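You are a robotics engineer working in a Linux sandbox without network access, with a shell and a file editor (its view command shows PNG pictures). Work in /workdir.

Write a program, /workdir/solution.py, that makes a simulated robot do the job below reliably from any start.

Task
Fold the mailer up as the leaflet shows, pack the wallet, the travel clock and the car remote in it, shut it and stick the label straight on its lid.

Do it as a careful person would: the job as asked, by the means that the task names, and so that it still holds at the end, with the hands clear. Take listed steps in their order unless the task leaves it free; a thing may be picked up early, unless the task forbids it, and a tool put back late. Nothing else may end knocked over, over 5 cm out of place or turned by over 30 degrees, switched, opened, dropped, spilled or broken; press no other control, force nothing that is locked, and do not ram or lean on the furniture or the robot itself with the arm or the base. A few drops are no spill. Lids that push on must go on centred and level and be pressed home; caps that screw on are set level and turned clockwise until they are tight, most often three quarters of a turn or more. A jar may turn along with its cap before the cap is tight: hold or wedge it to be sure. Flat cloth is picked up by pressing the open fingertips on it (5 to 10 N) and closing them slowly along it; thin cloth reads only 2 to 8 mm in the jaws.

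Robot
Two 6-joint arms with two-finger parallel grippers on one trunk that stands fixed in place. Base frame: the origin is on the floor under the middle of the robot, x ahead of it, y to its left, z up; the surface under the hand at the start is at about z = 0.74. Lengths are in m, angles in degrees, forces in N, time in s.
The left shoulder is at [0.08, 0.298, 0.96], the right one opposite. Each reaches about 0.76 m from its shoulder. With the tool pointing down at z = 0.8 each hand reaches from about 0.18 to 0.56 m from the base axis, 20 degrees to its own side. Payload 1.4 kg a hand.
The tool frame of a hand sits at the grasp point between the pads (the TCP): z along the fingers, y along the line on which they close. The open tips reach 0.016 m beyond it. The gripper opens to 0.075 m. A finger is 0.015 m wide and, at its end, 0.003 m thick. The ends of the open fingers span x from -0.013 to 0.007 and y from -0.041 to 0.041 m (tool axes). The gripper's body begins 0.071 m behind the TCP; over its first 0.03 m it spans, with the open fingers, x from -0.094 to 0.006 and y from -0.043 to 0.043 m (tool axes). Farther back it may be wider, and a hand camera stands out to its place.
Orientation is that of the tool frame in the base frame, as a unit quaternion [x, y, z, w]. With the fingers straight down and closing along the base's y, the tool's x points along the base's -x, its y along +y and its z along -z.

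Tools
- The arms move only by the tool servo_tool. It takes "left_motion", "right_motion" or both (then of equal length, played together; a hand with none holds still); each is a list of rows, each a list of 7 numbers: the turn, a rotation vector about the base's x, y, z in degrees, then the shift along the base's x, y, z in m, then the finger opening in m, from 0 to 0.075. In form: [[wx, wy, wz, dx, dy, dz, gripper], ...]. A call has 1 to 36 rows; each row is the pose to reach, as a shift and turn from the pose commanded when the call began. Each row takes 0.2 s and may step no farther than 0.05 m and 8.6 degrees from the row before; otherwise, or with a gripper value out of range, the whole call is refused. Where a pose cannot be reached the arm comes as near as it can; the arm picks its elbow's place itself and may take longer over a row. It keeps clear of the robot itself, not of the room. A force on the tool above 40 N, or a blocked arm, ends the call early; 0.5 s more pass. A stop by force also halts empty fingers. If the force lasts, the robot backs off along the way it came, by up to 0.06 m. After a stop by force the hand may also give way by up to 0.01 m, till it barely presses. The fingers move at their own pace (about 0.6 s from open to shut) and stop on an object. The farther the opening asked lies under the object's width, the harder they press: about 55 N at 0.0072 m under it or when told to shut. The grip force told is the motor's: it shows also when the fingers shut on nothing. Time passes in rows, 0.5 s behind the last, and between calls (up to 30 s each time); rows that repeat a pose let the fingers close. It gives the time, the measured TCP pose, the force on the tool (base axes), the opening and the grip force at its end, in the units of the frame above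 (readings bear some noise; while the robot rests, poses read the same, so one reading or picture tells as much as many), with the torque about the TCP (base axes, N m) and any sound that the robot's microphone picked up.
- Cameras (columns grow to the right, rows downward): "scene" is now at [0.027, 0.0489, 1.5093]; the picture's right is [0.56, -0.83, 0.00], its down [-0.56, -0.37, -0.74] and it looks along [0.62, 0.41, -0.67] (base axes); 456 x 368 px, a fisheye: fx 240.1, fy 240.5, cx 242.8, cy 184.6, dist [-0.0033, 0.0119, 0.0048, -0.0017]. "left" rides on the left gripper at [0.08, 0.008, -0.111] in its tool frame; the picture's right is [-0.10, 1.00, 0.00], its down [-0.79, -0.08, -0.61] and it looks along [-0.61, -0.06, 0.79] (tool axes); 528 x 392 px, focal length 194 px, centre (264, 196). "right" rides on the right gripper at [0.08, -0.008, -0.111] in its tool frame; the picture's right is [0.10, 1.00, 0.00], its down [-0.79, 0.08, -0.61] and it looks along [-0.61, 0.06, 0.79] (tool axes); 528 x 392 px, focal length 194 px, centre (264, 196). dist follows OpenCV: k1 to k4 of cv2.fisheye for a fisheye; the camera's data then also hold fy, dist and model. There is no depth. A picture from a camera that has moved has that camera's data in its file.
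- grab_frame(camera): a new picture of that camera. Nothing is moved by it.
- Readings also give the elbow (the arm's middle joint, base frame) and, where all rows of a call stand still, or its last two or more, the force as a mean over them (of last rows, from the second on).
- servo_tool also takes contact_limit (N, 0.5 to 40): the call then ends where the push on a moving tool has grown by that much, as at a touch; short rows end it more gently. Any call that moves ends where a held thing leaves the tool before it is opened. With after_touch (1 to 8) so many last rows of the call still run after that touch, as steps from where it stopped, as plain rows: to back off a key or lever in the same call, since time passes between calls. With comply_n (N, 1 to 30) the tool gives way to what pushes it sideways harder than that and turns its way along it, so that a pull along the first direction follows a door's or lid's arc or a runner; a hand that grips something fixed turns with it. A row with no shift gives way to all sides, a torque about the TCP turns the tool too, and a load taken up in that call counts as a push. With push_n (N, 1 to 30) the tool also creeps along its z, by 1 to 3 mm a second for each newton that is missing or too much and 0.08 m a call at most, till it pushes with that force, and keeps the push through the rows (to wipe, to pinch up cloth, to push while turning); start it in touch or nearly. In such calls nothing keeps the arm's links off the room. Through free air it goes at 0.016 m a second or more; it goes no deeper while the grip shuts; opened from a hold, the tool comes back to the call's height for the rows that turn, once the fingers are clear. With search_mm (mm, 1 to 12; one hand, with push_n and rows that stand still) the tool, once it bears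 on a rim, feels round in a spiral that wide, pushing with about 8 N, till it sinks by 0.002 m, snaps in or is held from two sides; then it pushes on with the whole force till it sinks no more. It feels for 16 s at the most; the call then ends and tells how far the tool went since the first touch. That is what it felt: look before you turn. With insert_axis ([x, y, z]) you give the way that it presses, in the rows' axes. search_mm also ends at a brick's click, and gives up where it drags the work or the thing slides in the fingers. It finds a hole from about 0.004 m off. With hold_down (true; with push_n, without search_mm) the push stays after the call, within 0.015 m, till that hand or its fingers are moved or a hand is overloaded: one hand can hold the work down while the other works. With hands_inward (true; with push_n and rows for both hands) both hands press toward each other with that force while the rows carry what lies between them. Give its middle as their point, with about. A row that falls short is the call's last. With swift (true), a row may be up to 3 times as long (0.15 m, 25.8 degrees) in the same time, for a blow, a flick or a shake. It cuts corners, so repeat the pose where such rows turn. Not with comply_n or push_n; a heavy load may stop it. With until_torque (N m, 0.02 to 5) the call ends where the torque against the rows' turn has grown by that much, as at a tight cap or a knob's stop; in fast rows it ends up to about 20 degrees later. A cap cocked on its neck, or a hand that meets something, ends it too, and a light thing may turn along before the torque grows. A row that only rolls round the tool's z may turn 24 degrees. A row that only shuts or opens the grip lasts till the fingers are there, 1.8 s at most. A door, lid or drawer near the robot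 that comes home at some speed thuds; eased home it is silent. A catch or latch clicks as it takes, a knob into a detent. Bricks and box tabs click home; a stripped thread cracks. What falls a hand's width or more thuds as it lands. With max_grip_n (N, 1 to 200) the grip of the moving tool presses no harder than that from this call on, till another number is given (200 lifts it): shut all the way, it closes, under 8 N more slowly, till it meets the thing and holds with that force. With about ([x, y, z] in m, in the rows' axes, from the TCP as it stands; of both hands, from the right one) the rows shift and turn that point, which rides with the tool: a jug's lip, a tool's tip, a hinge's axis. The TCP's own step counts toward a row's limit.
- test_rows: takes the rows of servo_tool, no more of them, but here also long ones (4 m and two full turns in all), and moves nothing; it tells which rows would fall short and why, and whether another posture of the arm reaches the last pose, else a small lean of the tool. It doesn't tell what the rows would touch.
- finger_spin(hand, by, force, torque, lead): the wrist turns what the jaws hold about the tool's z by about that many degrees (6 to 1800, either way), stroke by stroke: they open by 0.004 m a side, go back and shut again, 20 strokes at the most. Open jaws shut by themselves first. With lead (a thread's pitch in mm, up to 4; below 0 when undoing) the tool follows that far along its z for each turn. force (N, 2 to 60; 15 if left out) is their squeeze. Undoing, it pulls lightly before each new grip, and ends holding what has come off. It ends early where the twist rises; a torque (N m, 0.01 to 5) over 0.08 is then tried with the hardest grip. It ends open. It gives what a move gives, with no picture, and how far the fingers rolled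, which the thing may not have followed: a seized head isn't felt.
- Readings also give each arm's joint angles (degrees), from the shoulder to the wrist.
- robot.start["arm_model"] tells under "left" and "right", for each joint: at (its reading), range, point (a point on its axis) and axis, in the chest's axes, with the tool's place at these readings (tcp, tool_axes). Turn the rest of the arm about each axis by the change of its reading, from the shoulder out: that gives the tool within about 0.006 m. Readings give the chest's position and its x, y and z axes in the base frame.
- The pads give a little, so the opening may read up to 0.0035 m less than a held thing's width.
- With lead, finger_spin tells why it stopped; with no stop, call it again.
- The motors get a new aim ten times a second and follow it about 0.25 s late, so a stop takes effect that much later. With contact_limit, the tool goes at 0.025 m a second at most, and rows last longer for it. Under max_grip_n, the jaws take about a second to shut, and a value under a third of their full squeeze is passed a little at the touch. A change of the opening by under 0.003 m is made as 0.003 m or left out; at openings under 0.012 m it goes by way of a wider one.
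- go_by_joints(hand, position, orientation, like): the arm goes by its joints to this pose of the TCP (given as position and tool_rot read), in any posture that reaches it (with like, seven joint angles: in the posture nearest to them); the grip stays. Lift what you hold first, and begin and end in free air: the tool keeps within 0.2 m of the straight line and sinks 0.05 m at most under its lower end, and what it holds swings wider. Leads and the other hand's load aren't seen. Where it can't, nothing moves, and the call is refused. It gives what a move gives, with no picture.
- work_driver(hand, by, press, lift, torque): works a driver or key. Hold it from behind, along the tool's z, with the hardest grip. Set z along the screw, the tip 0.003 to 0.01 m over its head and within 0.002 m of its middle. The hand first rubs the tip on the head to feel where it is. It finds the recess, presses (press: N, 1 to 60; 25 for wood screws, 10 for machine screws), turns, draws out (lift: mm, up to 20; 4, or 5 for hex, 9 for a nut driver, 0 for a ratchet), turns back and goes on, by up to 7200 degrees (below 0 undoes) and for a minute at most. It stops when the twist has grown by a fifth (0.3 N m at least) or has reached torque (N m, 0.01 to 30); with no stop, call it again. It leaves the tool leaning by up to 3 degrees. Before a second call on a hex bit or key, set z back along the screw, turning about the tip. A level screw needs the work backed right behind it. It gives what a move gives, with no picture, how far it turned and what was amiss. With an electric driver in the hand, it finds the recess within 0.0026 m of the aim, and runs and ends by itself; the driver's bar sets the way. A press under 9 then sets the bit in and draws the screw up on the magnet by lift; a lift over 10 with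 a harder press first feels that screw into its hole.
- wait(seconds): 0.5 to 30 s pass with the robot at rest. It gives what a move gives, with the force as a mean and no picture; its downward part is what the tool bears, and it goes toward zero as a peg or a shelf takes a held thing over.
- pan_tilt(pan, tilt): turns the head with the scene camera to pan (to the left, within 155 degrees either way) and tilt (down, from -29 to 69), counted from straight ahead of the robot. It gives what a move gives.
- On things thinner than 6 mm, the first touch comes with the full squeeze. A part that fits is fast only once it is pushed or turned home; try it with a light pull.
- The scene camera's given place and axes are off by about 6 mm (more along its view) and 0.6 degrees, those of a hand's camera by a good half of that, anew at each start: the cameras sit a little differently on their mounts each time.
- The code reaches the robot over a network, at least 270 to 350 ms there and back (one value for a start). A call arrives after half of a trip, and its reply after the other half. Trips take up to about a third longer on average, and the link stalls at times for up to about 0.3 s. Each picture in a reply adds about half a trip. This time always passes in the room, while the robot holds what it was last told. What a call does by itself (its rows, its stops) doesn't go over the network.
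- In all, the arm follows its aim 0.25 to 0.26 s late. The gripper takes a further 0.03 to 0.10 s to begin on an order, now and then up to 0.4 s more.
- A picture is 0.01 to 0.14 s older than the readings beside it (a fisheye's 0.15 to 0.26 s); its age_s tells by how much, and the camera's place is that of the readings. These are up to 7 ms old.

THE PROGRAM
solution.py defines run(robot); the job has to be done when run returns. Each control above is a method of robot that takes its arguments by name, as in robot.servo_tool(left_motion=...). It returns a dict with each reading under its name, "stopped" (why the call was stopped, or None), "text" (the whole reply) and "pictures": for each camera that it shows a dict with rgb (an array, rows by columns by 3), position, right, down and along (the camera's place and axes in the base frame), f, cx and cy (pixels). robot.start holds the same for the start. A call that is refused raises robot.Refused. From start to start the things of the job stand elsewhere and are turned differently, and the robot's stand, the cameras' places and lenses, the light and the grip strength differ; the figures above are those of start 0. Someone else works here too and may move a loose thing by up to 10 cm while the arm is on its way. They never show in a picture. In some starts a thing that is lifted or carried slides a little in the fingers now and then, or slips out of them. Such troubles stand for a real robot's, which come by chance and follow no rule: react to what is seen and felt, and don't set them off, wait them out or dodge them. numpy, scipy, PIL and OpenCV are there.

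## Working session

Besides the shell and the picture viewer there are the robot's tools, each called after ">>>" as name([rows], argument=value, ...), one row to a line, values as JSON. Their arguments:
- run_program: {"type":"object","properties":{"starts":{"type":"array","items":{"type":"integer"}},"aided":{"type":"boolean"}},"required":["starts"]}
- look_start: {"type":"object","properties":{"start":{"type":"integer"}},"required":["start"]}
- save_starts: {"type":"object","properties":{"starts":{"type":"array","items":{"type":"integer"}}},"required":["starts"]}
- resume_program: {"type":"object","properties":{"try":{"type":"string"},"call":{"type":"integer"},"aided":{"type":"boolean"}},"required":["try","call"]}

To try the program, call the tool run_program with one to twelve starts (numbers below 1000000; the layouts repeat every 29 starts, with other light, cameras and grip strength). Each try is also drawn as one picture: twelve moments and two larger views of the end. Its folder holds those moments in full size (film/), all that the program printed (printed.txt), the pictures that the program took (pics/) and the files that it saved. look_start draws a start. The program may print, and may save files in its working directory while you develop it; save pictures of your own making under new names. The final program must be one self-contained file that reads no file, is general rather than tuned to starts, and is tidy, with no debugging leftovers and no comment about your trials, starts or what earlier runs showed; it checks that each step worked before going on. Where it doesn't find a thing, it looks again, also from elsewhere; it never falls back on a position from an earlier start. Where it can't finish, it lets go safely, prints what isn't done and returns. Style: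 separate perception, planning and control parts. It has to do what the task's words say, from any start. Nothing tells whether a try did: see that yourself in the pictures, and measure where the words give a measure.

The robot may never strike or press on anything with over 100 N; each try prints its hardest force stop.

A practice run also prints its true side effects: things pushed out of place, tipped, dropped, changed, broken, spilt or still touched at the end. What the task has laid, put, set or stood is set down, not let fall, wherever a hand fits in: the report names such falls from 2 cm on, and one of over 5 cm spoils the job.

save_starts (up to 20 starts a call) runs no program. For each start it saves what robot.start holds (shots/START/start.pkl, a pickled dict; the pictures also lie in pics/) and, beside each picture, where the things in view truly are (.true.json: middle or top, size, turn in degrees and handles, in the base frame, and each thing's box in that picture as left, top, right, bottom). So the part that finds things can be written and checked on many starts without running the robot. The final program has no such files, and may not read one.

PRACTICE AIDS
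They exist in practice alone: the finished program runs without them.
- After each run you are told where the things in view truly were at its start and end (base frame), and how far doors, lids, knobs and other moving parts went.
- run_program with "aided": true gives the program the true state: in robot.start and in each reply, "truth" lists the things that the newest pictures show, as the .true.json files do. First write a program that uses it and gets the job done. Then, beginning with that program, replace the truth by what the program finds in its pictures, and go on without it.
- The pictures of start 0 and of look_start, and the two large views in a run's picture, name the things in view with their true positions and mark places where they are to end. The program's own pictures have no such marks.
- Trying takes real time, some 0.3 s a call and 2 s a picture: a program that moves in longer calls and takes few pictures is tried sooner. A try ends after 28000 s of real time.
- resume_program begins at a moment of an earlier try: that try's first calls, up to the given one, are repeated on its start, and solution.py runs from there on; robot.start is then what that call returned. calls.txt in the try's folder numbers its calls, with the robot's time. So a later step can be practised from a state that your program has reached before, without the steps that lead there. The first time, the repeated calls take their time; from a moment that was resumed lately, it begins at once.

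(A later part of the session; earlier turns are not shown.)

```bash
cd /workdir; sed -n 420,790p src/3_planning.py
```

```text
    """(y, z) of two points on the outer faces of the tuck flap and of the lid, so far from the crease between them."""
    crease = np.array([49, 72.5]) + 95 * cs(lid + 90)
    return crease + on_flap * cs(lid + tuck + 90) + 1.5 * cs(lid + tuck), crease - on_lid * cs(lid + 90) + 1.5 * cs(lid)


def across_lid(point, forward, grip, force, finger=1, lean=25):
    return Aim((0, *point), rot(X, forward) @ stance(0, lean, 90), grip, (0, *force), finger=finger, edge=5, pace=8)


def push_tuck(angle, effort=1., off=0, radius=42):
    """The front finger on the tuck flap, the other behind the lid."""
    c, s = cs(angle)
    point = lid_points(0, angle, radius, 0)[0] + [ramp(angle, [50, 90], [2, 0]), 0] + off * cs(angle)
    force = effort * ramp(angle, [38, 70], [1, 5.5])
    return across_lid(point, ramp(angle, [60, 115], [0, -8]), 75, (-0.8 * force * c, -force * s), lean=ramp(angle, [35, 100], [52, 48]))


def fold_tuck():
    return [push_tuck(15, 0, 20, 85).but(pace=20), push_tuck(38, 0, 15).but(pace=20, dwell=2), *sweep(push_tuck, 40, 140, pace=8, dwell=3),
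            *sweep(lambda a: push_tuck(a, 0), 130, 80, 10, pace=8), push_tuck(80, 0, 8, 34).but(dwell=2),
            *sweep(lambda a: push_tuck(a, ramp(a, [80, 120], [0, 0.5]), radius=34), 80, 115, pace=8, dwell=2)]


def clasp_lid(lid, wider=0, push=0):
    """The jaws round the V of lid and tuck flap."""
    on_flap, on_lid = lid_points(lid, 122, 34, 22)
    across = on_lid - on_flap
    return across_lid(on_flap, bearing(*across), np.hypot(*across) + wider, (0.3 * push, -push - ramp(lid, [0, 20], [0, 4])),
                      lean=ramp(lid, [5, 50], [48, 28]))


def push_lid(lid, press, forward=0, grip=60):
    return across_lid(lid_points(lid, 0, 0, 24)[1], forward, grip, (0, -press), finger=-1)


def lower_lid():
    return sweep(clasp_lid, 5, 70, pace=8, dwell=2)


def press_lid_home(press=12):
    return [push_lid(70, 4, 20, 38), push_lid(70, 4, 10, 48), push_lid(70, 4), *sweep(lambda a: push_lid(a, 6), 75, 90, pace=5),
            push_lid(90, press).but(dwell=3), push_lid(90, 0), push_lid(90, 0).shifted((0, 0, 50))]


def watch_points():
    """Places beside the mailer from which a hand's camera sees it whole, the best first."""
    return [Aim(point, stance(*angles), 75, pace=30, dwell=2)
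            for point, angles in (((200, 15, 165), (18, 45, 62)), ((210, -40, 190), (30, 35, 45)), ((180, 30, 210), (10, 30, 80)))]


# ---- The items and the label -----------------------------------------------------------------------------------------

# Where each item lies in the box, and the leads of the fingers with which it can be put there.
PACKING = {'remote': (np.eye(3), np.array([38, 3, 7.]), (40,)),
           'clock': (np.eye(3), np.array([-28, 3, 7.]), (40,)),
           'wallet': (rot(X, 13) @ rot(Z, -90), np.array([0, 9, 31.]), (20, 10, 28, 0))}
ANY_LEAD = (20, 30, 10, 40, 0, -12, -24)


def grasp(name, forward):
    """The jaws across an item, in its frame."""
    return Aim((0, 0.3 * forward, ramp(forward, [-24, -6, 12, 40], [9, 5.5, 5.5, 8.5])), stance(forward), min(ITEM_SIZES[name][0] + 24, 75))


def load_of(name, forward):
    """Spheres in the tool's frame that cover an item in the jaws."""
    (R, p), (width, length, height) = grasp(name, forward).tool, ITEM_SIZES[name]
    middles = np.array([(x * (width / 2 - 10), y * (length / 2 - 10), height / 2) for x in (-1, 0, 1) for y in (-1, -1 / 3, 1 / 3, 1)])
    return np.c_[(middles - p) @ R, np.full(len(middles), 14.)]


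def take_up(hold):
    return [hold.drawn_back(70, dwell=2), hold.drawn_back(12), hold.but(pace=4, dwell=1), hold.but(grip=0, dwell=3),
            hold.shifted((0, 0, 35), grip=0)]


def is_gripped(name, width):
    """Whether an opening of the jaws fits an item. The wallet squashes."""
    return -10 < width - ITEM_SIZES[name][0] < 5


def put_down(hold, width):
    return [hold.shifted((0, 0, 35), grip=0), hold.but(grip=0, pace=7, dwell=2), hold.but(grip=width + 12, dwell=3),
            hold.drawn_back(70, grip=width + 12, pace=15)]


def put_in_box(name, forward):
    R, t, _ = PACKING[name]
    hold, loose = grasp(name, forward).moved(R, t).but(grip=0), ITEM_SIZES[name][0] + 5
    over = hold.shifted((0, -8, 86 - t[2]), pace=15)
    return [over.shifted((0, -70, 25)), over.but(dwell=1), hold.but(pace=8, dwell=2), hold.but(grip=loose, dwell=3),
            over.but(grip=loose, pace=10), over.shifted((0, -70, 25), grip=loose, pace=20)]


def rake(axes, start, end):
    """A fingertip on top of an item draws it over the table."""
    top, way = Aim((*start[:2], 16), axes), np.r_[end[:2] - start[:2], 0]
    pulls = [top.shifted(share * way, force=2 * unit(way) - [0, 0, 5]) for share in np.linspace(0, 1, 11)[1:]]
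    return [top.shifted((0, 0, 35)), top, top.but(force=np.array([0, 0, -5.]), dwell=1), *pulls, pulls[-1].but(dwell=1),
            top.shifted(way), top.shifted(way + [0, 0, 40])]


def peel_label(pinch):
    """In the label's frame: the lower finger goes under its free end, and the jaws shut on that and lift it off the feeder."""
    def at(y, up, grip=0, **timing):
        return Aim((0, y, FEEDER_HEIGHT + up), stance(42, *pinch), grip, finger=np.sign(pinch[1]), **timing)

    return [at(-61, 45, 44, dwell=2), at(-46, -14, 44), at(-36, -14, 36, pace=5), at(-27, -13, 30, pace=4, dwell=2),
            at(-24, -6, 20, dwell=2), at(-21, 1, 12, dwell=2), at(-20, 5, dwell=3), at(-16, 25, pace=3), at(-16, 40, pace=3),
            at(-24, 80, pace=5)]


# The leans and yaws with which the right hand can pinch the label, the best first.
PINCHES = ((0, 90), (24, -90), (18, -90), (-12, 90), (12, 90), (16, -90), (12, -90))
LABEL_SPOT = 15
LID_TOP = 74
LABEL_LOAD = np.array([[0, 0, 40, 42.]])


def over_lid(pinch, y, z, grip=0, **timing):
    return Aim((LABEL_SPOT, y, z), stance(58, *pinch), grip, finger=np.sign(pinch[1]), **timing)


def lay_label(pinch):
    at = partial(over_lid, pinch)
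    return [at(-9, 160), at(-9, 120, dwell=2), at(-9, 106, pace=3), at(-14, 96, pace=3), at(-18, 86, pace=3), at(-19, 80, pace=3, dwell=1)]


def leave_label(pinch):
    at = partial(over_lid, pinch)
    return [at(-19, 80, 8, dwell=3), at(-43, 79, 8, pace=3), at(-70, 110, 8)]


def dab(x, y, press):
    at = Aim((x, y, LID_TOP), stance(0, 35, 90))
    return [at.shifted((0, 0, 25), pace=15), at, at.but(force=np.array([0., 0, -press]), dwell=2)]


def pin_label():
    return dab(10 - LABEL_SPOT, 26, 8)


def press_label():
    """In the label's frame: dabs all over it, row by row from the end that lies down first."""
    aims = []
    for row, y in enumerate((27, 14, 0, -14, -27)):
        for x in (22, 0, -22)[::(-1) ** row]:
            over, down, pressed = dab(x, y, 10)
            aims += [down.shifted((0, 0, 10)), down, pressed, down, down.shifted((0, 0, 10))]
    return [aims[0].shifted((0, 0, 25)), *aims, over]


# ---- Where the work is done ------------------------------------------------------------------------------------------

USUAL_PLACE = np.array([410., 35, -90])
POSE_WEIGHTS = np.array([1, 1, 4])
Stage = namedtuple('Stage', 'outline rests waypoints')


def both(name, angle):
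    return {part(side, name): angle for side in SIDES}


BOXED = {name: 90 for name in PANELS if name not in ('lid', 'tuck', *both('wing', 0))}


def landmarks(aims, spacing=22):
    """A few waypoints that stand for many: the outermost first, till every other one is near one of them."""
    marks = np.array([np.r_[aim.tool[1], 90 * aim.axes.ravel(), 2 * aim.force, aim.grip / 2] for aim in aims])
    chosen = [np.linalg.norm(marks - marks.mean(0), axis=1).argmax()]
    while (apart := cdist(marks, marks[chosen]).min(1)).max() > spacing:
        chosen.append(apart.argmax())
    return [aims[n] for n in chosen]


def work_stages(pinch):
    """For each stage: points on the mailer's edges, the points that the table has to bear and the hands' waypoints."""
    def by(sides, *manoeuvres):
        return [(side, aim.for_side(side)) for aim in landmarks(sum(manoeuvres, [])) for side in sides]

    def stage(folds, rests, waypoints):
        return Stage(edge_points(mailer_shape(folds), 6), np.c_[rectangle(*rests), np.zeros(4)], waypoints)

    base, hold, raised = (-98, 98, -49, 49), hold_inner_wall(47), both('inner', 47)
    front = by(SIDES, hold_front_wall(80))
    stages = {'prise': stage({}, (-256, 256, -47, 47), by(SIDES, hold_far_outer_wall(), prise_inner_wall(), hold)),
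              'front': stage(raised, (-95, 95, -66, 120), by(SIDES, hold, tilt_base('front'))),
              'back': stage({**raised, 'front': 35}, (-95, 95, -30, 120), by(SIDES, hold, tilt_base('back'))),
              'walls': stage({**raised, 'front': 30, 'back': 25}, base, by([RIGHT], hold_inner_wall(47, ANCHORED, 12)) + by(SIDES, hold)
                             + by([LEFT], push_front_wall(35, 148), push_back_wall(30, 146)) + front)}
    for side in SIDES:
        stages[NAME[side]] = stage({**raised, 'front': 80, 'back': 80}, base, front + by([-side], hold_tuck(78, 5, 9)) + by(
            [side], fold_back_ear(150), fold_front_ear(145), push_lid_back(87, 5), hoist_side(47), roll_side(), *press_roll(33), leave_roll()))
    packing = [(side, aim) for name, side in zip(PACKING, (RIGHT, LEFT, LEFT)) for aim in put_in_box(name, PACKING[name][2][0])]
    stages['pack'] = stage(BOXED, base, packing + front)
    stages['shut'] = stage(BOXED, base, by(SIDES, hold_tuck(87, -2), fold_wing(160)) + by([LEFT], hold_wing(87), pin_label()) + front
                           + by([RIGHT], crease_tuck(), fold_tuck(), lower_lid(), press_lid_home(), lay_label(pinch), leave_label(pinch)))
    return stages


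class Planner:
    """Chooses where the mailer and the items are to lie, and how they get there."""

    HUB = np.array([[0., 35, 0]])       # the point of the flat blank round which the fingers press to move it

    def __init__(self, world, hands):
        self.world, self.hands = world, hands
        self.pinch, self.stages, self.places = None, {}, {}

    def room(self, side, aims, obstacles):
        return np.min([room_for(self.hands[side].arm, aim, obstacles) for aim in aims], axis=0)

    def stage_room(self, name, poses):
        stage, furniture = self.stages[name], self.world.furniture()
        room = np.minimum(clearance(to_world(poses, stage.outline), 0, furniture),
                          2 * self.world.inside_table(to_world(poses, stage.rests)).min(1))
        for side, aim in stage.waypoints:
            live = room > 0
            if live.any():
                room[live] = np.minimum(room[live], self.room(side, [aim.placed(poses[live])], furniture))
        return room.clip(max=24)

    def plan_places(self):
        """The mailer stays where it is from stage to stage, as long as that leaves room."""
        label, others = self.world.poses['label'], self.world.furniture(but=('feeder', 'label'))
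        self.pinch = max(PINCHES, key=lambda pinch: min(self.room(RIGHT, placed(peel_label(pinch), RIGHT, label), others), 11))
        self.stages = work_stages(self.pinch)
        grid = np.array(list(itertools.product(range(335, 480, 15), range(-85, 240, 20), range(-114, -65, 8))), float)
        place = USUAL_PLACE
        for name in self.stages:
            if self.stage_room(name, place[None])[0] < 16:
                room = self.stage_room(name, grid)
                if room.max() <= 0:
                    raise Trouble('there is no room to work on the table')
                ways = cdist(grid * POSE_WEIGHTS, [place * POSE_WEIGHTS, USUAL_PLACE * POSE_WEIGHTS]).sum(1)
                place = grid[np.argmax(np.where(room > 0, room - 0.02 * ways, -np.inf))]
            self.places[name] = place

    def is_placed(self, name):
        """Whether the mailer lies near enough to its place for a stage."""
        poses = np.array([self.world.poses['mailer'], self.places[name]])
        here, there = self.stage_room(name, poses)
        return here > max(min(there - 6, 10), 0) and np.linalg.norm(pose_change(*poses) * POSE_WEIGHTS) < 45

    def blank_route(self):
        """Closely spaced poses by which the flat blank gets to its first place."""
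        start, furniture, outline = self.world.poses['mailer'], self.world.furniture(), self.stages['prise'].outline

        def room(poses):
            hub = to_world(poses, self.HUB)[:, 0]
            return np.min([clearance(to_world(poses, outline), 0, furniture), self.world.inside_table(hub) - 50,
                           540 - hub[:, 0], hub[:, 0] - 240, 260 - np.abs(hub[:, 1])], axis=0)

        change, random = pose_change(start, self.places['prise']), np.random.default_rng(0)
        for margin, extra in itertools.product((20, 8), (0, -360 * np.sign(change[2]))):
            goal = start + change + [0, 0, extra]
            samples = start + random.uniform(0, 1, (300, 1)) * (goal - start) + random.normal(0, (70, 70, 15), (300, 3))
            route = find_route(start, goal, samples, room, POSE_WEIGHTS, margin)
            if route is not None:
                return np.vstack([start, *(poses_between(a, b) for a, b in zip(route, route[1:]))])
        raise Trouble('the blank cannot be brought to where it is to be folded')

    def drag_stroke(self, route):
        """The waypoints by which two fingertips take the blank along as much of a route as they can, and its pose then."""
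        route = route[np.maximum.accumulate(np.abs(route[:, 2] - route[0, 2])) < 66]
        across = np.r_[cs(-90 - (route[:, 2].min() + route[:, 2].max()) / 2), 0]
        plans, furniture = {}, self.world.furniture()
        for side in SIDES:
            choices = [drag(side, to_world(route, self.HUB + radius * side * across)[:, 0]) for radius in (120, 100, 80)]
            plans[side] = max(choices, key=lambda aims: min(self.room(side, aims, furniture), 10))
        return plans, route[-1]

    def work_space(self, names, route):
        """Spheres that cover what the mailer and the hands take up low over the table in some stages and on a route."""
        clouds = [to_world(self.places[name], self.stages[name].outline) for name in names]
        clouds += [to_world(pose, self.stages['prise'].outline) for pose in route]
        balls = [np.c_[np.vstack(clouds), np.full(sum(map(len, clouds)), 10.)]]
        for name in names:
            for side, aim in self.stages[name].waypoints:
                arm = self.hands[side].arm
                balls.append(np.column_stack(arm.spheres(arm.solve(*aim.placed(self.places[name]).tool), aim.grip)))
        balls = np.vstack(balls)
        balls = balls[balls[:, 2] - balls[:, 3] < 35]
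        return balls[:, :3], balls[:, 3]

    def grasps(self, name, pose, leads, obstacles, need=8):
        """The grasps (side, lead, turn of the item's frame) that have room at a pose of an item, the best first."""
        found = []
        for side, (rank, lead), turn in itertools.product(SIDES, enumerate(leads), (0, 180)):
            room = self.room(side, take_up(grasp(name, lead).placed(pose + [0, 0, turn])), obstacles)
            if room > need:
                facing = cs(pose[2] + turn + 90) @ unit(pose[:2] - self.hands[side].arm.base[:2])
                found.append((min(room, 25) - rank + 6 * facing - side * pose[1] / 40, side, lead, turn))
        return [choice[1:] for choice in sorted(found, reverse=True)]

    def resting_place(self, name, side, lead, turn, space):
        """The nearest pose out of the way at which a grasp can set an item down, and from which it can be packed."""
        world, base = self.world, self.hands[side].arm.base
        poses = np.array([(x, y, bearing(x - base[0], y - base[1]) - 90 + twist)
                          for x in range(220, 600, 25) for y in -side * np.arange(100, 700, 25) for twist in (0, -30, 30)])
        others, box = world.obstacles(but=(name, 'mailer')), moved(mailer_shape(BOXED), *frame(self.places['pack']))
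        again = [aim for twist in (-14, 14) for aim in take_up(grasp(name, PACKING[name][2][0]).placed(poses + [0, 0, twist]))]
        room = np.min([self.room(side, again, others + box) - 8,
                       self.room(side, take_up(grasp(name, lead).placed(poses)), others),
                       clearance(to_world(poses, edge_points(SHAPES[name], 4)), 0, others) - 30, world.inside_table(poses) - 60], axis=0)
        poses = poses[(room > 10) & (np.linalg.norm(poses[:, :2] - world.poses[name][:2], axis=1) > 25)]
        order = np.argsort(np.linalg.norm(pose_change(world.poses[name] + [0, 0, turn], poses) * [1, 1, 0.7], axis=1))
        for margin in (45, 22):
            for pose in poses[order]:
                if clearance(*space, world.shape(name, pose)) > margin:
                    return pose
        return None

    def raking(self, name):
        """The hand and its axes that draw an item to where the jaws can take it, or else nearer, and its pose then."""
        start, obstacles = self.world.poses[name], self.world.obstacles(but=(name,))
        side = min(SIDES, key=lambda side: np.linalg.norm(start[:2] - self.hands[side].arm.base[:2]))
        heading = bearing(*(start[:2] - self.hands[side].arm.base[:2]))
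        slants = [stance(lead, 0, side * yaw, heading - 90 + side * swing)
                  for lead, yaw, swing in itertools.product((15, 0, 30, 42, 52, 58, 62), (0, -90, 90), (0, -12, -24))]
        slants = [axes for axes in slants if is_off_table(rake(axes, start, start)[1])]
        part_way = None
        for margin, distance, swerve in itertools.product((10, -20), range(70, 350, 35), (0, -12, 12, -25, 25, -50, 50, -90, 90, 180)):
            end = start - np.r_[distance * cs(heading + swerve), 0]
            way = to_world(poses_between(start, end)[1:], edge_points(SHAPES[name], 4))
            if clearance(way, 0, obstacles).min() < margin or self.world.inside_table(end) < 60:
                continue
            room = self.room(side, rake(np.array(slants), start, end), obstacles).clip(max=18)
            if room.max() > 5 and self.grasps(name, end, ANY_LEAD, obstacles, 14):
                return side, slants[room.argmax()], end
            if room.max() > 5 and margin > 0 and abs(swerve) < 30 and distance < 150:
                part_way = side, slants[room.argmax()], end
        if part_way is None:
            raise Trouble(f'the {name} is out of reach')
        return part_way

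    def calibration_views(self, side, count=8):
        """Views of the flat blank that between them tell most about an arm's errors, in a handy order."""
        arm, random = self.hands[side].arm, np.random.default_rng(1)
        spots = to_world(self.world.poses['mailer'], random.uniform((-70, -30, 0), (70, 110, 0), (600, 3)))
        forward, lean, yaw, height = random.uniform((-20, -25, -60, 130), (45, 50, 130, 230), (600, 4)).T
        axes = stance(forward, side * lean, side * yaw, -90)
        sight = axes @ [-0.2, 0, 0.98]
        points = spots + sight * (height / sight[:, 2])[:, None] - axes @ [50, 0, 0]
        views = [Aim((*point[:2], z), R, 75, depth=16, dwell=2) for point, z, R in zip(points, height, axes)]
        batch = views[0].but(point=np.array([view.point for view in views]), axes=axes)
        usable = np.flatnonzero((self.room(side, [batch], self.world.obstacles()) > 25) & (sight[:, 2] < -0.6))
        q = arm.solve(*batch.tool)
        R, p = arm.camera(q[usable])
        nudged = [Arm(side, errors) for errors in np.diag(Calibration.ARM_SPREAD)]
        slopes = np.stack([np.hstack([5 * turn_between(R, R1), p1 - p])
                           for R1, p1 in (other.camera(q[usable] + other.offsets) for other in nudged)], -1)
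        gains, known, chosen = np.swapaxes(slopes, 1, 2) @ slopes, np.eye(18), []
        for _ in range(min(count, len(usable))):
            best = np.linalg.slogdet(known + gains)[1].argmax()
            known, gains[best] = known + gains[best], 0
            chosen.append(usable[best])
        tour = [min(chosen, key=lambda n: sight[n, 2])] if chosen else []
        while len(tour) < len(chosen):
            tour.append(min((n for n in chosen if n not in tour), key=lambda n: np.abs(q[n] - q[tour[-1]]).max()))
        return [views[n] for n in tour]

    def watch_point(self, side):
        pose, obstacles = self.world.poses['mailer'], self.world.obstacles()
        pose = np.r_[pose[:2], np.clip(wrap(pose[2] + 90), -15, 15) - 90]
        return next((aim for aim in placed(watch_points(), side, pose) if self.room(side, [aim], obstacles) > 12), parked(side))
```

```bash
cd /workdir; cat src/4_control.py
```

```text
# ======================================================================================================================
# Control
# ======================================================================================================================

NOTHING = np.zeros((0, 4))


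class Hand:
    """One arm: its readings, its last waypoint and what its motors were last told.

    The joints are springs with friction. The motors are told to go beyond a waypoint by what the wanted force bends the
    arm, and to lead in the way that each joint last turned.
    """

    LAG = np.array([0.15, 0.28, 0.24, 0.17, 0.22, 0.2])

    def __init__(self, side):
        self.side, self.name = side, NAME[side]
        self.arm = self.nominal = Arm(side)
        self.load = NOTHING

    def read(self, reply):
        self.pose = (Rotation.from_quat(reply[f'{self.name}_tool_rot']).as_matrix(),
                     1000 * np.array(reply[f'{self.name}_position']) - TABLE_TOP)
        joints = np.delete(reply[f'{self.name}_joint angles'], 2) - [0, 0, 0, 0, 90, 0]
        self.motors = (joints * [self.side, 1, 1, 1, self.side, self.side] + self.nominal.solve(*self.pose)) / 2
        self.width = 1000 * reply[f'{self.name}_width']

    def rest(self, grip):
        """Takes the measured pose as the commanded one."""
        self.sent, self.lead, self.grip = self.nominal.solve(*self.pose), np.zeros(6), grip
        self.settle(self.arm.from_motors(self.sent))

    def settle(self, q):
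        R, p = self.arm.tool(q)
        self.q, self.aim = q, Aim(p, R, self.grip, depth=16)

    def bent_motors(self):
        """The motors' angles, less what the links give under the load that the motors' springs show."""
        return self.motors - Arm.SAG * (self.sent - self.LAG * self.lead - self.motors) / (Arm.GIVE - Arm.SAG)

    def tool(self):
        return self.arm.tool(self.arm.from_motors(self.bent_motors()))

    def miss(self):
        """The way from where the tool's point is to where it should be."""
        R, p = self.tool()
        return self.aim.point - p - R @ self.aim.at

    def spheres(self):
        return self.arm.spheres(self.q, max(self.grip, self.width), self.load)

    def solve(self, R, p):
        q = self.arm.solve(R, p).clip(Arm.LOW, Arm.HIGH)
        if np.linalg.norm(self.arm.tool(q)[1] - p, axis=-1).max() > 10:
            raise Trouble(f'the {self.name} hand cannot reach that far')
        return q

    def steps(self, q, grip, torques=0):
        """Rows of motor angles and opening that go through joint angles."""
        rows = []
        for joints, motors in zip(q, self.arm.to_motors(q) + Arm.GIVE * torques):
            self.lead, self.q = np.clip(self.lead + (joints - self.q) / 0.08, -1, 1), joints
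            rows.append([*(motors + self.LAG * self.lead).clip(Arm.LOW + [0, 0, 5, 0, 0, 0], Arm.HIGH), grip])
        self.grip = grip
        return rows

    def rows_for(self, aim):
        (R0, p0), (R, p) = self.aim.tool, aim.tool
        effort = np.r_[aim.force - self.aim.force, 10 * (aim.torque - self.aim.torque)]
        need = max(np.linalg.norm(p - p0) / aim.pace, np.linalg.norm(turn_between(R0, R)) / 6, np.linalg.norm(effort) / 2.5)
        return max(1, int(np.ceil(need - 1e-6)))

    def straight_to(self, aim, count, dwell):
        share = np.minimum(np.arange(1, count + dwell + 1) / count, 1)[:, None]
        R0, p0 = self.aim.tool
        R = rotation(share * turn_between(R0, aim.axes)) @ R0
        point, force, torque = (a + share * (b - a) for a, b in ((p0 + R0 @ aim.at, aim.point), (self.aim.force, aim.force),
                                                                 (self.aim.torque, aim.torque)))
        q = self.solve(R, point - R @ aim.at)
        rows = self.steps(q, aim.grip, self.arm.torques(self.arm.links(q), point, force, torque))
        self.aim = aim
        return rows

    def by_joints(self, route, grip, pace):
        rows = []
        for a, b in zip(route, route[1:]):
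            R, p = self.arm.tool(np.linspace(a, b, 11))
            need = max(np.linalg.norm(np.diff(p, axis=0), axis=1).max() / pace,
                       np.linalg.norm(turn_between(R[:-1], R[1:]), axis=1).max() / 7.5)
            count = int(np.ceil(10 * need + 0.5))
            share = np.minimum(np.arange(1, count + 2) / (count - 0.5), 1)[:, None]
            rows += self.steps(a + share * (b - a), grip)
        self.settle(route[-1])
        return rows


class Rig:
    """Both arms and the cameras."""

    def __init__(self, robot, world):
        self.robot, self.world = robot, world
        self.hands = {side: Hand(side) for side in SIDES}
        self.clicks = 0
        self.gentle = set()                 # the hands whose grip is limited
        self.read(robot.start)
        for hand in self.hands.values():
            hand.rest(hand.width)
            self.anchor(hand)

    def read(self, reply):
        self.clicks += str(reply.get('heard', '')).count('click')
        for hand in self.hands.values():
            hand.read(reply)

    def grab(self, camera):
        name = NAME.get(camera, camera)
        return self.robot.grab_frame(camera=name)['pictures'][name]

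    def turn_head(self, pan, tilt):
        self.read(self.robot.pan_tilt(pan=pan, tilt=tilt))
        self.read(self.robot.wait(seconds=0.5))

    def anchor(self, hand):
        """Makes sure of the commanded pose, from which all rows count. The hand is in free air."""
        R, p = hand.nominal.tool(hand.sent)
        self.read(self.robot.go_by_joints(hand=hand.name, position=((p + TABLE_TOP) / 1000).tolist(),
                                          orientation=Rotation.from_matrix(R).as_quat().tolist()))
        hand.adrift = False

    def play(self, rows, **options):
        """Sends each hand's rows of motor angles and opening. The shorter list waits at its end."""
        count = max(map(len, rows.values()))
        tracks = {side: np.array([[*self.hands[side].sent, r[0][6]], *r] + [r[-1]] * (count - len(r))) for side, r in rows.items()}
        splits = np.ones(count)
        for side, track in tracks.items():
            R, p = self.hands[side].nominal.tool(track[:, :6])
            splits = np.max([splits, np.linalg.norm(np.diff(p, axis=0), axis=1) / 45,
                             np.linalg.norm(turn_between(R[:-1], R[1:]), axis=1) / 8.2], axis=0)
        times = np.concatenate([n + np.arange(1, k + 1) / k for n, k in enumerate(np.ceil(splits).astype(int))])
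        tracks = {side: np.stack([np.interp(times, np.arange(count + 1), column) for column in track.T], 1)
                  for side, track in tracks.items()}
        while count := min(36, *map(len, tracks.values())):
            done = self.send({side: track[:count] for side, track in tracks.items()}, options)
            tracks = {side: track[done:] for side, track in tracks.items()}

    def send(self, tracks, options):
        """One call. Gives the number of rows done: after a slip from the jaws the rest is still to do."""
        motions = {}
        for side, track in tracks.items():
            hand = self.hands[side]
            (R0, p0), (R, p) = hand.nominal.tool(hand.sent), hand.nominal.tool(track[:, :6])
            motions[f'{hand.name}_motion'] = np.hstack([turn_between(R0, R), (p - p0) / 1000, track[:, 6:].clip(0, 75) / 1000]).tolist()
            hand.sent = track[-1, :6]
        if 'max_grip_n' in options:
            self.gentle |= set(tracks)
        elif self.gentle & set(tracks):
            options, self.gentle = {**options, 'max_grip_n': 200}, self.gentle - set(tracks)
        reply = self.robot.servo_tool(**motions, **options)
        self.read(reply)
        stop = reply['stopped'] or next((key for key in reply if 'out of reach' in key), None)
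        if not stop:
            return len(track)
        if 'held thing' not in stop or any(len(self.hands[side].load) for side in tracks):
            for hand in self.hands.values():
                hand.rest(hand.grip if hand.width > hand.grip else hand.width)
                hand.adrift = True
            raise Trouble(stop)
        done, back = int(re.search(r'row (\d+)', stop)[1]), {}
        for side, hand in self.hands.items():
            goal = tracks[side][done - 1] if side in tracks else [*hand.sent, hand.grip]
            hand.sent, hand.adrift = hand.nominal.solve(*hand.pose), True
            back[side] = list(np.linspace([*hand.sent, goal[6]], goal, 6)[1:])
        self.play(back)
        return done

    def move(self, plans, **options):
        """Takes hands straight through their waypoints; in step if they have equally many."""
        plans = {side: aims for side, aims in plans.items() if aims}
        groups = [list(plans)] if len(set(map(len, plans.values()))) == 1 else [[side] for side in plans]
        rows = {side: [] for side in plans}
        try:
            for group in groups:
                for aims in zip(*(plans[side] for side in group)):
                    count = max(self.hands[side].rows_for(aim) for side, aim in zip(group, aims))
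                    for side, aim in zip(group, aims):
                        rows[side] += self.hands[side].straight_to(aim, count, max(a.dwell for a in aims))
        except Trouble:
            for hand in self.hands.values():
                hand.settle(hand.arm.from_motors(hand.motors))
            raise
        if rows:
            self.play(rows, **options)

    def follow(self, side, aims, **options):
        """Takes a hand through waypoints, and sees to it that it gets to those with a stay."""
        start = 0
        for count, aim in enumerate(aims, 1):
            if aim.stay:
                self.move({side: aims[start:count]})
                self.trim(side, unit(aim.force)[None], limit=1 + 2 * np.linalg.norm(aim.force))
                self.read(self.robot.wait(seconds=aim.stay))
                start = count
        self.move({side: aims[start:]}, **options)

    def travel(self, side, aim, but=(), pace=35):
        """Takes a hand through free air to a waypoint."""
        hand = self.hands[side]
        route = arm_route(hand, hand.solve(*aim.tool), max(aim.grip, hand.width), self.world.obstacles(but), self.hands[-side])
        rows = hand.by_joints(route, aim.grip, pace)
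        self.play({side: rows + rows[-1:] * aim.dwell})
        if hand.adrift:
            self.anchor(hand)

    def trim(self, side, directions, tolerance=2, limit=12):
        """Corrects the force of the last waypoint till the tool's point is there, as seen along some directions."""
        hand = self.hands[side]
        for _ in range(3):
            miss = directions @ hand.miss()
            if np.linalg.norm(miss) < tolerance:
                break
            levers = hand.arm.torques(hand.arm.links(hand.q), hand.aim.point, directions)
            give = 1000 * (levers * np.radians(Arm.GIVE)) @ levers.T
            force = hand.aim.force + np.linalg.solve(give, miss) @ directions
            self.move({side: [hand.aim.but(force=force * min(1, limit / np.linalg.norm(force)), dwell=2)]})

    def set_down(self, side):
        """Lowers what a hand carries till it touches something."""
        hand = self.hands[side]
        R, p = hand.tool()
        hand.settle(hand.arm.solve(R, p))
        with contextlib.suppress(Trouble):
            self.move({side: [Aim((*p[:2], 20), R, hand.grip, depth=16, pace=5)]}, contact_limit=5)

    def withdraw(self, side):
        """Eases off, lets go and draws the fingers back, wherever they are."""
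        hand = self.hands[side]
        if len(hand.load) and hand.width > 20:
            self.set_down(side)
        R, p = hand.tool()
        here = Aim(p, R, hand.grip, depth=16, dwell=1)
        opened = here.but(grip=min(75, hand.width + 14), dwell=3)
        ways = [opened.shifted(way, dwell=0) for way in (-70 * R[:, 2], (0, 0, 70), -30 * R[:, 2])]
        hand.load = NOTHING
        hand.settle(hand.arm.solve(R, p))
        self.move({side: [here, opened] + [way for way in ways if hand.arm.slack(hand.arm.solve(*way.tool)) > 1][:1]})
```

```bash
cd /workdir; cat src/5_job.py
```

```text
# ======================================================================================================================
# The job
# ======================================================================================================================

class Worker:
    """What all steps share: doing manoeuvres on the mailer, looking at it and trying again."""

    def __init__(self, robot):
        self.world = World()
        self.rig = Rig(robot, self.world)
        self.hands, self.poses, self.folds = self.rig.hands, self.world.poses, self.world.folds
        self.eyes = Eyes(self.rig, self.world)
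        self.planner = Planner(self.world, self.hands)
        self.holds = {}                     # for each hand that holds the mailer, the mailer's pose as that hand has it

    def go_on(self, plans, **options):
        plans = {side: placed(aims, side, self.holds.get(side, self.poses['mailer'])) for side, aims in plans.items()}
        if len(plans) == 1:
            self.rig.follow(*plans.popitem(), **options)
        else:
            self.rig.move(plans)

    def do(self, plans):
        for side, aims in plans.items():
            self.rig.travel(side, aims[0].for_side(side).placed(self.poses['mailer']))
        self.go_on({side: aims[1:] for side, aims in plans.items()})

    def hold(self, plans):
        self.do(plans)
        self.holds.update({side: self.poses['mailer'] for side in plans})

    def release(self, plans):
        self.go_on({side: aims[-2::-1] for side, aims in plans.items()})
        for side in plans:
            del self.holds[side]

    def let_go(self, side, hold, folds):
        """Ends a hold, after which some folds are expected to spring to other angles, and looks."""
        if side in self.holds:
            self.release({side: hold})
            self.folds.update(folds)
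            self.look()

    def slide(self, holds, stage):
        """The hands that hold the mailer at these waypoints take it to its place for a stage."""
        if not self.planner.is_placed(stage):
            for side in set(SIDES) - set(holds):
                self.go_to(side, parked(side))
            start = self.poses['mailer']
            route = poses_between(start, start + pose_change(start, self.planner.places[stage]))
            self.rig.move({side: [aim.for_side(side).placed(pose) for pose in route] for side, aim in holds.items()})
            self.poses['mailer'] = route[-1]
            self.holds.update({side: route[-1] for side in holds})

    def go_to(self, side, aim):
        if np.linalg.norm(self.hands[side].aim.tool[1] - aim.tool[1]) > 25:
            self.rig.travel(side, aim)

    def park(self):
        for side in SIDES:
            self.go_to(side, parked(side))

    def look(self, scans=None):
        """Measures the mailer with all cameras, if need be again with the free hands out of the way."""
        for where, least in ((self.planner.watch_point, 0.6), (parked, 0.6), (self.planner.watch_point, 0.45)):
            for side in SIDES:
                if side not in self.holds:
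                    self.go_to(side, where(side))
            if self.eyes.track_mailer(self.eyes.pictures('scene', *SIDES), scans or {}, least):
                return
        raise Trouble('the mailer is not to be made out')

    def back_off(self):
        for side, hand in self.hands.items():
            middles, radii = hand.spheres()
            if hand.adrift or len(hand.load) or min(clearance(middles, radii, self.world.obstacles()), (middles[:, 2] - radii).min()) < 10:
                self.rig.withdraw(side)
        self.holds.clear()

    def attempt(self, step, *arguments):
        """Does a step, and gets the hands free if it is interrupted. Tells whether it ran through."""
        try:
            step(*arguments)
            return True
        except Trouble as trouble:
            print(f'Interrupted: {trouble}.')
            self.back_off()
            return False

    def insist(self, step):
        """Does a step, and if it breaks down takes it up once more from what the cameras show."""
        if not self.attempt(step):
            if self.planner.places:
                self.look()
            step()

    def until(self, done, step, check, failure, tries=4):
        """Repeats a step, which is told how often it has been tried, and a check, till it has worked."""
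        for count in range(tries):
            if done():
                return
            self.attempt(step, count)
            check()
        if not done():
            raise Trouble(failure)

    def crease(self, name, least, step, scan, tries=4):
        """Repeats a step till a fold stands at an angle at least."""
        def check():
            self.world.loose.add(name)
            self.look({name: scan})

        self.until(lambda: self.folds[name] >= least, step, check, f'the {name} panel does not stay folded', tries)


class Preparer(Worker):
    """Finding the things, making room and bringing the blank to where it is folded."""

    HEAD_POSES = ((0, 60), (25, 52), (-25, 52))

    def survey(self):
        self.park()
        self.rig.turn_head(*self.HEAD_POSES[0])
        picture, = self.eyes.pictures('scene')
        self.world.table = find_table(picture)
        self.world.leaflet = find_leaflet(picture, self.world)
        self.poses['mailer'] = self.look_round('mailer', self.eyes.find_blank, picture)
        self.poses['feeder'] = self.poses['label'] = self.look_round('label', self.eyes.find_feeder, picture)
        self.locate(*ITEM_SIZES)

    def look_round(self, name, find, picture):
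        """What a finder makes of the picture, or else of new ones with the hands parked and the head turned."""
        found = find(picture)
        if found is None:
            self.park()
            for head in self.HEAD_POSES:
                self.rig.turn_head(*head)
                if (found := find(*self.eyes.pictures('scene'))) is not None:
                    break
            self.rig.turn_head(*self.HEAD_POSES[0])
        if found is None:
            raise Trouble(f'the {name} is not to be seen')
        return found

    def locate(self, *names):
        """Finds items, with the hands out of the way."""
        self.park()
        picture, = self.eyes.pictures('scene')
        for name in names:
            self.poses[name] = self.look_round(name, partial(self.eyes.find_item, name), picture)

    def calibrate(self):
        """Measures the errors of the arms and the cameras from views of the flat blank."""
        self.eyes.calibration.placings.append(self.poses['mailer'])
        self.eyes.calibrate('scene')
        for side in SIDES:
            seen = 0
            for view in itertools.chain(self.planner.calibration_views(side), self.planner.calibration_views(side, 14)):
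                if not self.attempt(self.rig.travel, side, view):
                    continue
                self.eyes.notice_shift()
                seen += self.eyes.calibrate(side)
                if seen == 8:
                    break
            if seen < 5:
                raise Trouble(f'the {NAME[side]} hand does not see the blank')
            self.go_to(side, parked(side))
        self.eyes.calibrate('scene')
        picture, = self.eyes.pictures('scene')
        self.poses['feeder'] = self.poses['label'] = self.look_round('label', self.eyes.find_feeder, picture)

    def pick_up(self, name, leads):
        """Takes up an item, if some grasp has room, and gives that grasp."""
        for _ in range(5):
            self.locate(name)
            choices = self.planner.grasps(name, self.poses[name], leads, self.world.obstacles(but=(name,)))
            if not choices:
                return None
            side, lead, turn = choices[0]
            hand, planned = self.hands[side], self.poses[name]
            self.go_to(-side, parked(-side))
            self.rig.travel(side, take_up(grasp(name, lead).placed(planned + [0, 0, turn]))[0])
            if not self.eyes.close_up(name, side) or np.linalg.norm(pose_change(planned, self.poses[name]) * [1, 1, 2]) > 35:
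                self.go_to(side, parked(side))
                continue
            *close, lift = take_up(grasp(name, lead).placed(self.poses[name] + [0, 0, turn]))
            self.rig.move({side: close})
            if is_gripped(name, hand.width):
                hand.load = load_of(name, lead)
                self.rig.move({side: [lift]})
                return side, lead, turn
            self.rig.withdraw(side)
        raise Trouble(f'the {name} cannot be taken up')

    def carry(self, name, side, aims):
        """Takes the item in a hand to the first waypoint, and sets it down by the others."""
        hand = self.hands[side]
        self.rig.travel(side, aims[0], but=(name,), pace=25)
        if not is_gripped(name, hand.width):
            raise Trouble(f'the {name} has slipped out of the jaws')
        hand.load = NOTHING
        self.rig.move({side: aims[1:]})

    def draw_near(self, name):
        """Rakes in an item that no grasp can get at."""
        side, axes, end = self.planner.raking(name)
        planned = self.poses[name]
        self.rig.travel(side, rake(axes, planned, end)[0].but(dwell=2))
        if self.eyes.close_up(name, side):
            self.rig.move({side: rake(axes, self.poses[name], end)})
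            self.poses[name] = end
        self.go_to(side, parked(side))

    def put_aside(self, name, space):
        """Moves an item to where it is out of the way and can be taken up for packing."""
        for _ in range(5):
            if choice := self.pick_up(name, ANY_LEAD):
                break
            self.draw_near(name)
        else:
            raise Trouble(f'the {name} is out of reach')
        side, lead, turn = choice
        pose = self.planner.resting_place(name, side, lead, turn, space)
        pose = self.poses[name] + [0, 0, turn] if pose is None else pose
        self.carry(name, side, put_down(grasp(name, lead).placed(pose), ITEM_SIZES[name][0]))
        self.poses[name] = pose
        self.go_to(side, parked(side))

    def clear_the_way(self, stage, route=()):
        """Puts aside the items that lie in the way of the work from a stage on, and of the blank's route."""
        stages = list(self.planner.stages)
        space = self.planner.work_space(stages[stages.index(stage):], route)
        self.locate(*ITEM_SIZES)
        for name in sorted(ITEM_SIZES, key=lambda name: -abs(self.poses[name][1])):
            self.until(lambda: clearance(*space, self.world.shape(name)) > 14, lambda _: self.put_aside(name, space),
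                       lambda: self.locate(name), f'the {name} lies in the way')

    def fetch_far_items(self):
        """Brings in what is beyond the jaws' reach, while the box is not yet in the way of that."""
        self.locate(*ITEM_SIZES)
        for name in ITEM_SIZES:
            if not self.planner.grasps(name, self.poses[name], ANY_LEAD, self.world.furniture()):
                self.attempt(self.put_aside, name, self.planner.work_space(self.planner.stages, self.planner.blank_route()))

    def place_blank(self):
        def stroke(_):
            route = self.planner.blank_route()
            self.clear_the_way('prise', route)
            plans, end = self.planner.drag_stroke(route)
            for side, aims in plans.items():
                self.rig.travel(side, aims[0])
            self.rig.move({side: aims[1:] for side, aims in plans.items()})
            self.poses['mailer'] = end

        self.planner.plan_places()
        self.fetch_far_items()
        self.until(lambda: self.planner.is_placed('prise'), stroke, self.look, 'the blank does not get to its place', 12)


class Job(Preparer):
    """The steps of the leaflet."""

    def raise_inner_walls(self):
        """They are the handles by which the blank is held."""
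        def prise(side, attempt):
            hold = {-side: hold_far_outer_wall(16 + 2 * attempt)}
            self.hold(hold)
            self.do({side: prise_inner_wall(8 + 1.2 * attempt)})
            self.release(hold)

        self.clear_the_way('prise')
        self.look()
        for side in SIDES:
            self.crease(part(side, 'inner'), 30, lambda attempt: prise(side, attempt), range(0, 75, 4), 5)

    def take_inner_walls(self, stage):
        """Both hands hold the blank by the upright inner walls, at its place for a stage."""
        self.go_on({side: [on_inner_wall(90, press=2)] for side in self.holds})
        self.hold({side: hold_inner_wall(self.folds[part(side, 'inner')]) for side in SIDES if side not in self.holds})
        self.slide({side: on_inner_wall(90, press=1) for side in SIDES}, stage)

    def anchor_blank(self):
        """The right hand alone goes on holding the blank down, which would otherwise rock back on its lid."""
        self.go_on({RIGHT: [on_inner_wall(ANCHORED, press=2), on_inner_wall(ANCHORED, press=12, dwell=1)]})
        self.release({LEFT: hold_inner_wall(50)})
        self.folds['right inner'] = ANCHORED

    def break_long_creases(self):
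        def tilt(wall):
            lead = TILTS[wall][1]
            self.take_inner_walls(wall)
            for side in SIDES:
                self.go_on({side: regrip_inner_wall(0, lead)})
            self.go_on({side: tilt_base(wall) for side in SIDES})
            for side in SIDES:
                self.go_on({side: regrip_inner_wall(lead, 0)})
            self.anchor_blank()

        def move(_):
            self.take_inner_walls('walls')
            self.anchor_blank()

        self.clear_the_way('front')
        self.look()
        for wall in TILTS:
            self.crease(wall, 20, lambda _: tilt(wall), range(0, 60, 4))
        self.until(lambda: self.planner.is_placed('walls'), move, self.look, 'the blank does not get to its place')

    def raise_long_walls(self):
        def push(wall, count):
            if RIGHT not in self.holds:
                self.hold({RIGHT: hold_inner_wall(self.folds['right inner'], ANCHORED, 12)})
                self.look()
            self.do({LEFT: {'front': push_front_wall, 'back': push_back_wall}[wall](self.folds[wall], 149 + 2 * count)})

        self.world.loose.add('lid')
        for wall in ('back', 'front'):
            self.crease(wall, 77, partial(push, wall), range(20, 104, 4))
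        self.let_go(RIGHT, hold_inner_wall(50, ANCHORED, 12), {'right inner': 52})

    def hold_front(self, side, stage):
        """A hand holds the box by its front wall, at its place for a stage."""
        if side not in self.holds:
            hold = hold_front_wall(self.folds['front'])
            self.hold({side: hold[:-1]})
            self.slide({side: hold_front_wall(90, 1)[-1]}, stage)
            self.go_on({side: hold[-1:]})
            self.folds['front'] = 90
            self.look()

    def under_tuck(self, side, aims):
        """A hand does a manoeuvre while the other holds the box down by the tuck flap."""
        self.hold({-side: hold_tuck(self.folds['back'], self.folds['lid'])})
        self.do({side: aims})
        self.release({-side: hold_tuck()})

    def place_box(self, stage):
        def move(_):
            self.hold_front(LEFT, stage)
            self.release({LEFT: hold_front_wall(90)})

        self.until(lambda: self.planner.is_placed(stage), move, self.look, 'the box does not get to its place')

    def held(self, side, aims):
        """A hand does a manoeuvre on its side of the box while the other holds the front wall."""
        self.hold_front(-side, NAME[side])
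        self.do({side: aims})

    def fold_ears(self, side):
        """Till a side is built, the back wall would give way under its ear, and is held by way of the tuck flap."""
        def back_ear(count):
            if wall_is_free and -side not in self.holds:
                self.hold({-side: hold_tuck(self.folds['back'], self.folds['lid'], 9, 10)})
                self.folds.update({'back': 89, 'lid': 9})
                self.look()
            elif not wall_is_free:
                self.hold_front(-side, NAME[side])
            self.do({side: fold_back_ear(148 + 3 * count)})

        wall_is_free = self.folds[part(-side, 'outer')] < 90
        if wall_is_free:
            self.place_box(NAME[side])
        self.crease(part(side, 'back ear'), 60, back_ear, range(0, 104, 6))
        if wall_is_free:
            self.let_go(-side, hold_tuck(87, 6, 9), {'back': 82, 'lid': 6})
        self.crease(part(side, 'front ear'), 60, lambda count: self.held(side, fold_front_ear(143 + 3 * count)), range(0, 104, 6))

    def roll_side_in(self, side):
        """Rolls the side wall over the ears and presses it till its tabs click into the base."""
        outer, top, inner = (part(side, name) for name in ('outer', 'top', 'inner'))

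        def hoist(_):
            if 2 * self.folds['back'] + self.folds['lid'] > 174:
                self.held(side, push_lid_back(self.folds['back'], self.folds['lid']))
                self.folds['lid'] = -5
            self.held(side, hoist_side(self.folds[inner]))

        def roll(_):
            self.crease(outer, 22, hoist, range(0, 70, 4), 3)
            self.held(side, roll_side() + seat_palm())
            self.folds.update({outer: 55, top: 40, inner: 75})
            for press, squeeze in ((29, 6), (32, 8), (35, 11), (36, 7)):
                for aims in press_roll(press):
                    if self.rig.clicks == clicks:
                        self.go_on({side: aims}, max_grip_n=squeeze)
            self.go_on({side: leave_roll()})

        def check():
            if self.rig.clicks == clicks:
                self.look({outer: range(0, 94, 4), inner: range(40, 110, 4)})

        clicks = self.rig.clicks
        self.until(lambda: self.rig.clicks > clicks, roll, check, f'the {NAME[side]} side does not latch', 3)
        self.world.loose -= {name for name in PANELS if name.startswith(NAME[side])}
        self.folds.update({name: 90 for name in (outer, top, inner, part(side, 'front ear'), part(side, 'back ear'))})
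        self.let_go(-side, hold_front_wall(90), {'front': 88, 'back': 87})

    def build_side(self, side):
        if self.folds[part(side, 'outer')] < 90:
            self.clear_the_way(NAME[side])
            self.look()
            self.fold_ears(side)
            self.roll_side_in(side)

    def pack(self, name):
        def put_in(_):
            self.place_box('pack')
            choice = self.pick_up(name, PACKING[name][2])
            if choice:
                side, lead, _ = choice
                self.carry(name, side, [aim.placed(self.poses['mailer']) for aim in put_in_box(name, lead)])
            else:
                self.put_aside(name, self.planner.work_space(['pack'], ()))

        def check():
            self.look()
            if self.eyes.sees_in_box(name):
                del self.poses[name]

        self.until(lambda: name not in self.poses, put_in, check, f'the {name} does not get into the box', 6)

    def fold_wings(self):
        self.place_box('shut')
        for side in SIDES:
            self.crease(part(side, 'wing'), 76, lambda n: self.under_tuck(side, fold_wing(151 + 4 * n)), range(0, 110, 4))

    def shut_lid(self):
        def close(_):
            self.hold({RIGHT: hold_tuck(self.folds['back'], self.folds['lid'])})
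            self.hold({LEFT: hold_wing(self.folds['left wing'])})
            self.go_on({RIGHT: crease_tuck() + fold_tuck()})
            del self.holds[RIGHT]
            self.rig.trim(RIGHT, frame(self.poses['mailer'])[0].T[1:])
            self.go_on({RIGHT: [clasp_lid(0, wider, wider / 14).but(dwell=1) for wider in (36, 28, 20, 15, 10, 5, 0)]})
            self.go_on({LEFT: leave_wing()})
            self.holds.clear()
            self.go_on({RIGHT: lower_lid()})
            self.rig.trim(RIGHT, np.eye(3)[2:])
            self.go_on({RIGHT: press_lid_home()})
            self.folds.update({'lid': 90, 'tuck': 90, **both('wing', 90)})

        self.crease('lid', 80, close, range(0, 94, 3), 1)

    def take_label(self):
        def peel(_):
            aims = peel_label(self.planner.pinch)
            self.rig.travel(RIGHT, aims[0].placed(self.poses['label']))
            self.eyes.close_up('label', RIGHT)
            self.rig.move({RIGHT: placed(aims, RIGHT, self.poses['label'])})

        def check():
            if not self.eyes.close_up('label', RIGHT):
                del self.poses['label']
                self.hands[RIGHT].load = LABEL_LOAD

        self.until(lambda: 'label' not in self.poses, peel, check, 'the label does not come off its feeder')

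    def stick_label(self):
        """One hand lays the label on the lid, and the other pins it there and then presses it on all over."""
        self.take_label()
        self.do({RIGHT: lay_label(self.planner.pinch)})
        self.hands[RIGHT].load = NOTHING
        self.hold({LEFT: pin_label()})
        self.go_on({RIGHT: leave_label(self.planner.pinch)})
        self.release({LEFT: pin_label()})
        self.look()
        box = self.poses['mailer']
        label = self.eyes.find_stuck_label(np.r_[to_world(box, [LABEL_SPOT, 0, 0])[:2], box[2]])
        if label is None:
            raise Trouble('the label is not on the lid')
        self.go_to(RIGHT, parked(RIGHT))
        self.rig.travel(LEFT, placed(press_label(), LEFT, label)[0])
        self.rig.move({LEFT: placed(press_label(), LEFT, label)})
        print(f'The label is on the lid, turned by {wrap(label[2] - box[2]):.0f} degrees.')

    def steps(self):
        return [('find the things', self.survey), ('measure the arms', self.calibrate), ('lay the blank straight', self.place_blank),
                ('raise the inner walls', self.raise_inner_walls), ('break the long creases', self.break_long_creases),
                ('raise the long walls', self.raise_long_walls),
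                *((f'build the {NAME[side]} side', partial(self.build_side, side)) for side in SIDES),
                *((f'pack the {name}', partial(self.pack, name)) for name in PACKING),
                ('fold the wings', self.fold_wings), ('shut the lid', self.shut_lid), ('stick the label on', self.stick_label)]


def run(robot):
    job = Job(robot)
    steps = job.steps()
    try:
        while steps:
            job.insist(steps[0][1])
            del steps[0]
    except (Trouble, robot.Refused) as trouble:
        print(f'Giving up: {trouble}. Not done: {", ".join(title for title, _ in steps)}.')
    try:
        job.back_off()
        job.park()
    except (Trouble, robot.Refused) as trouble:
        print(f'The hands are not parked: {trouble}.')
```

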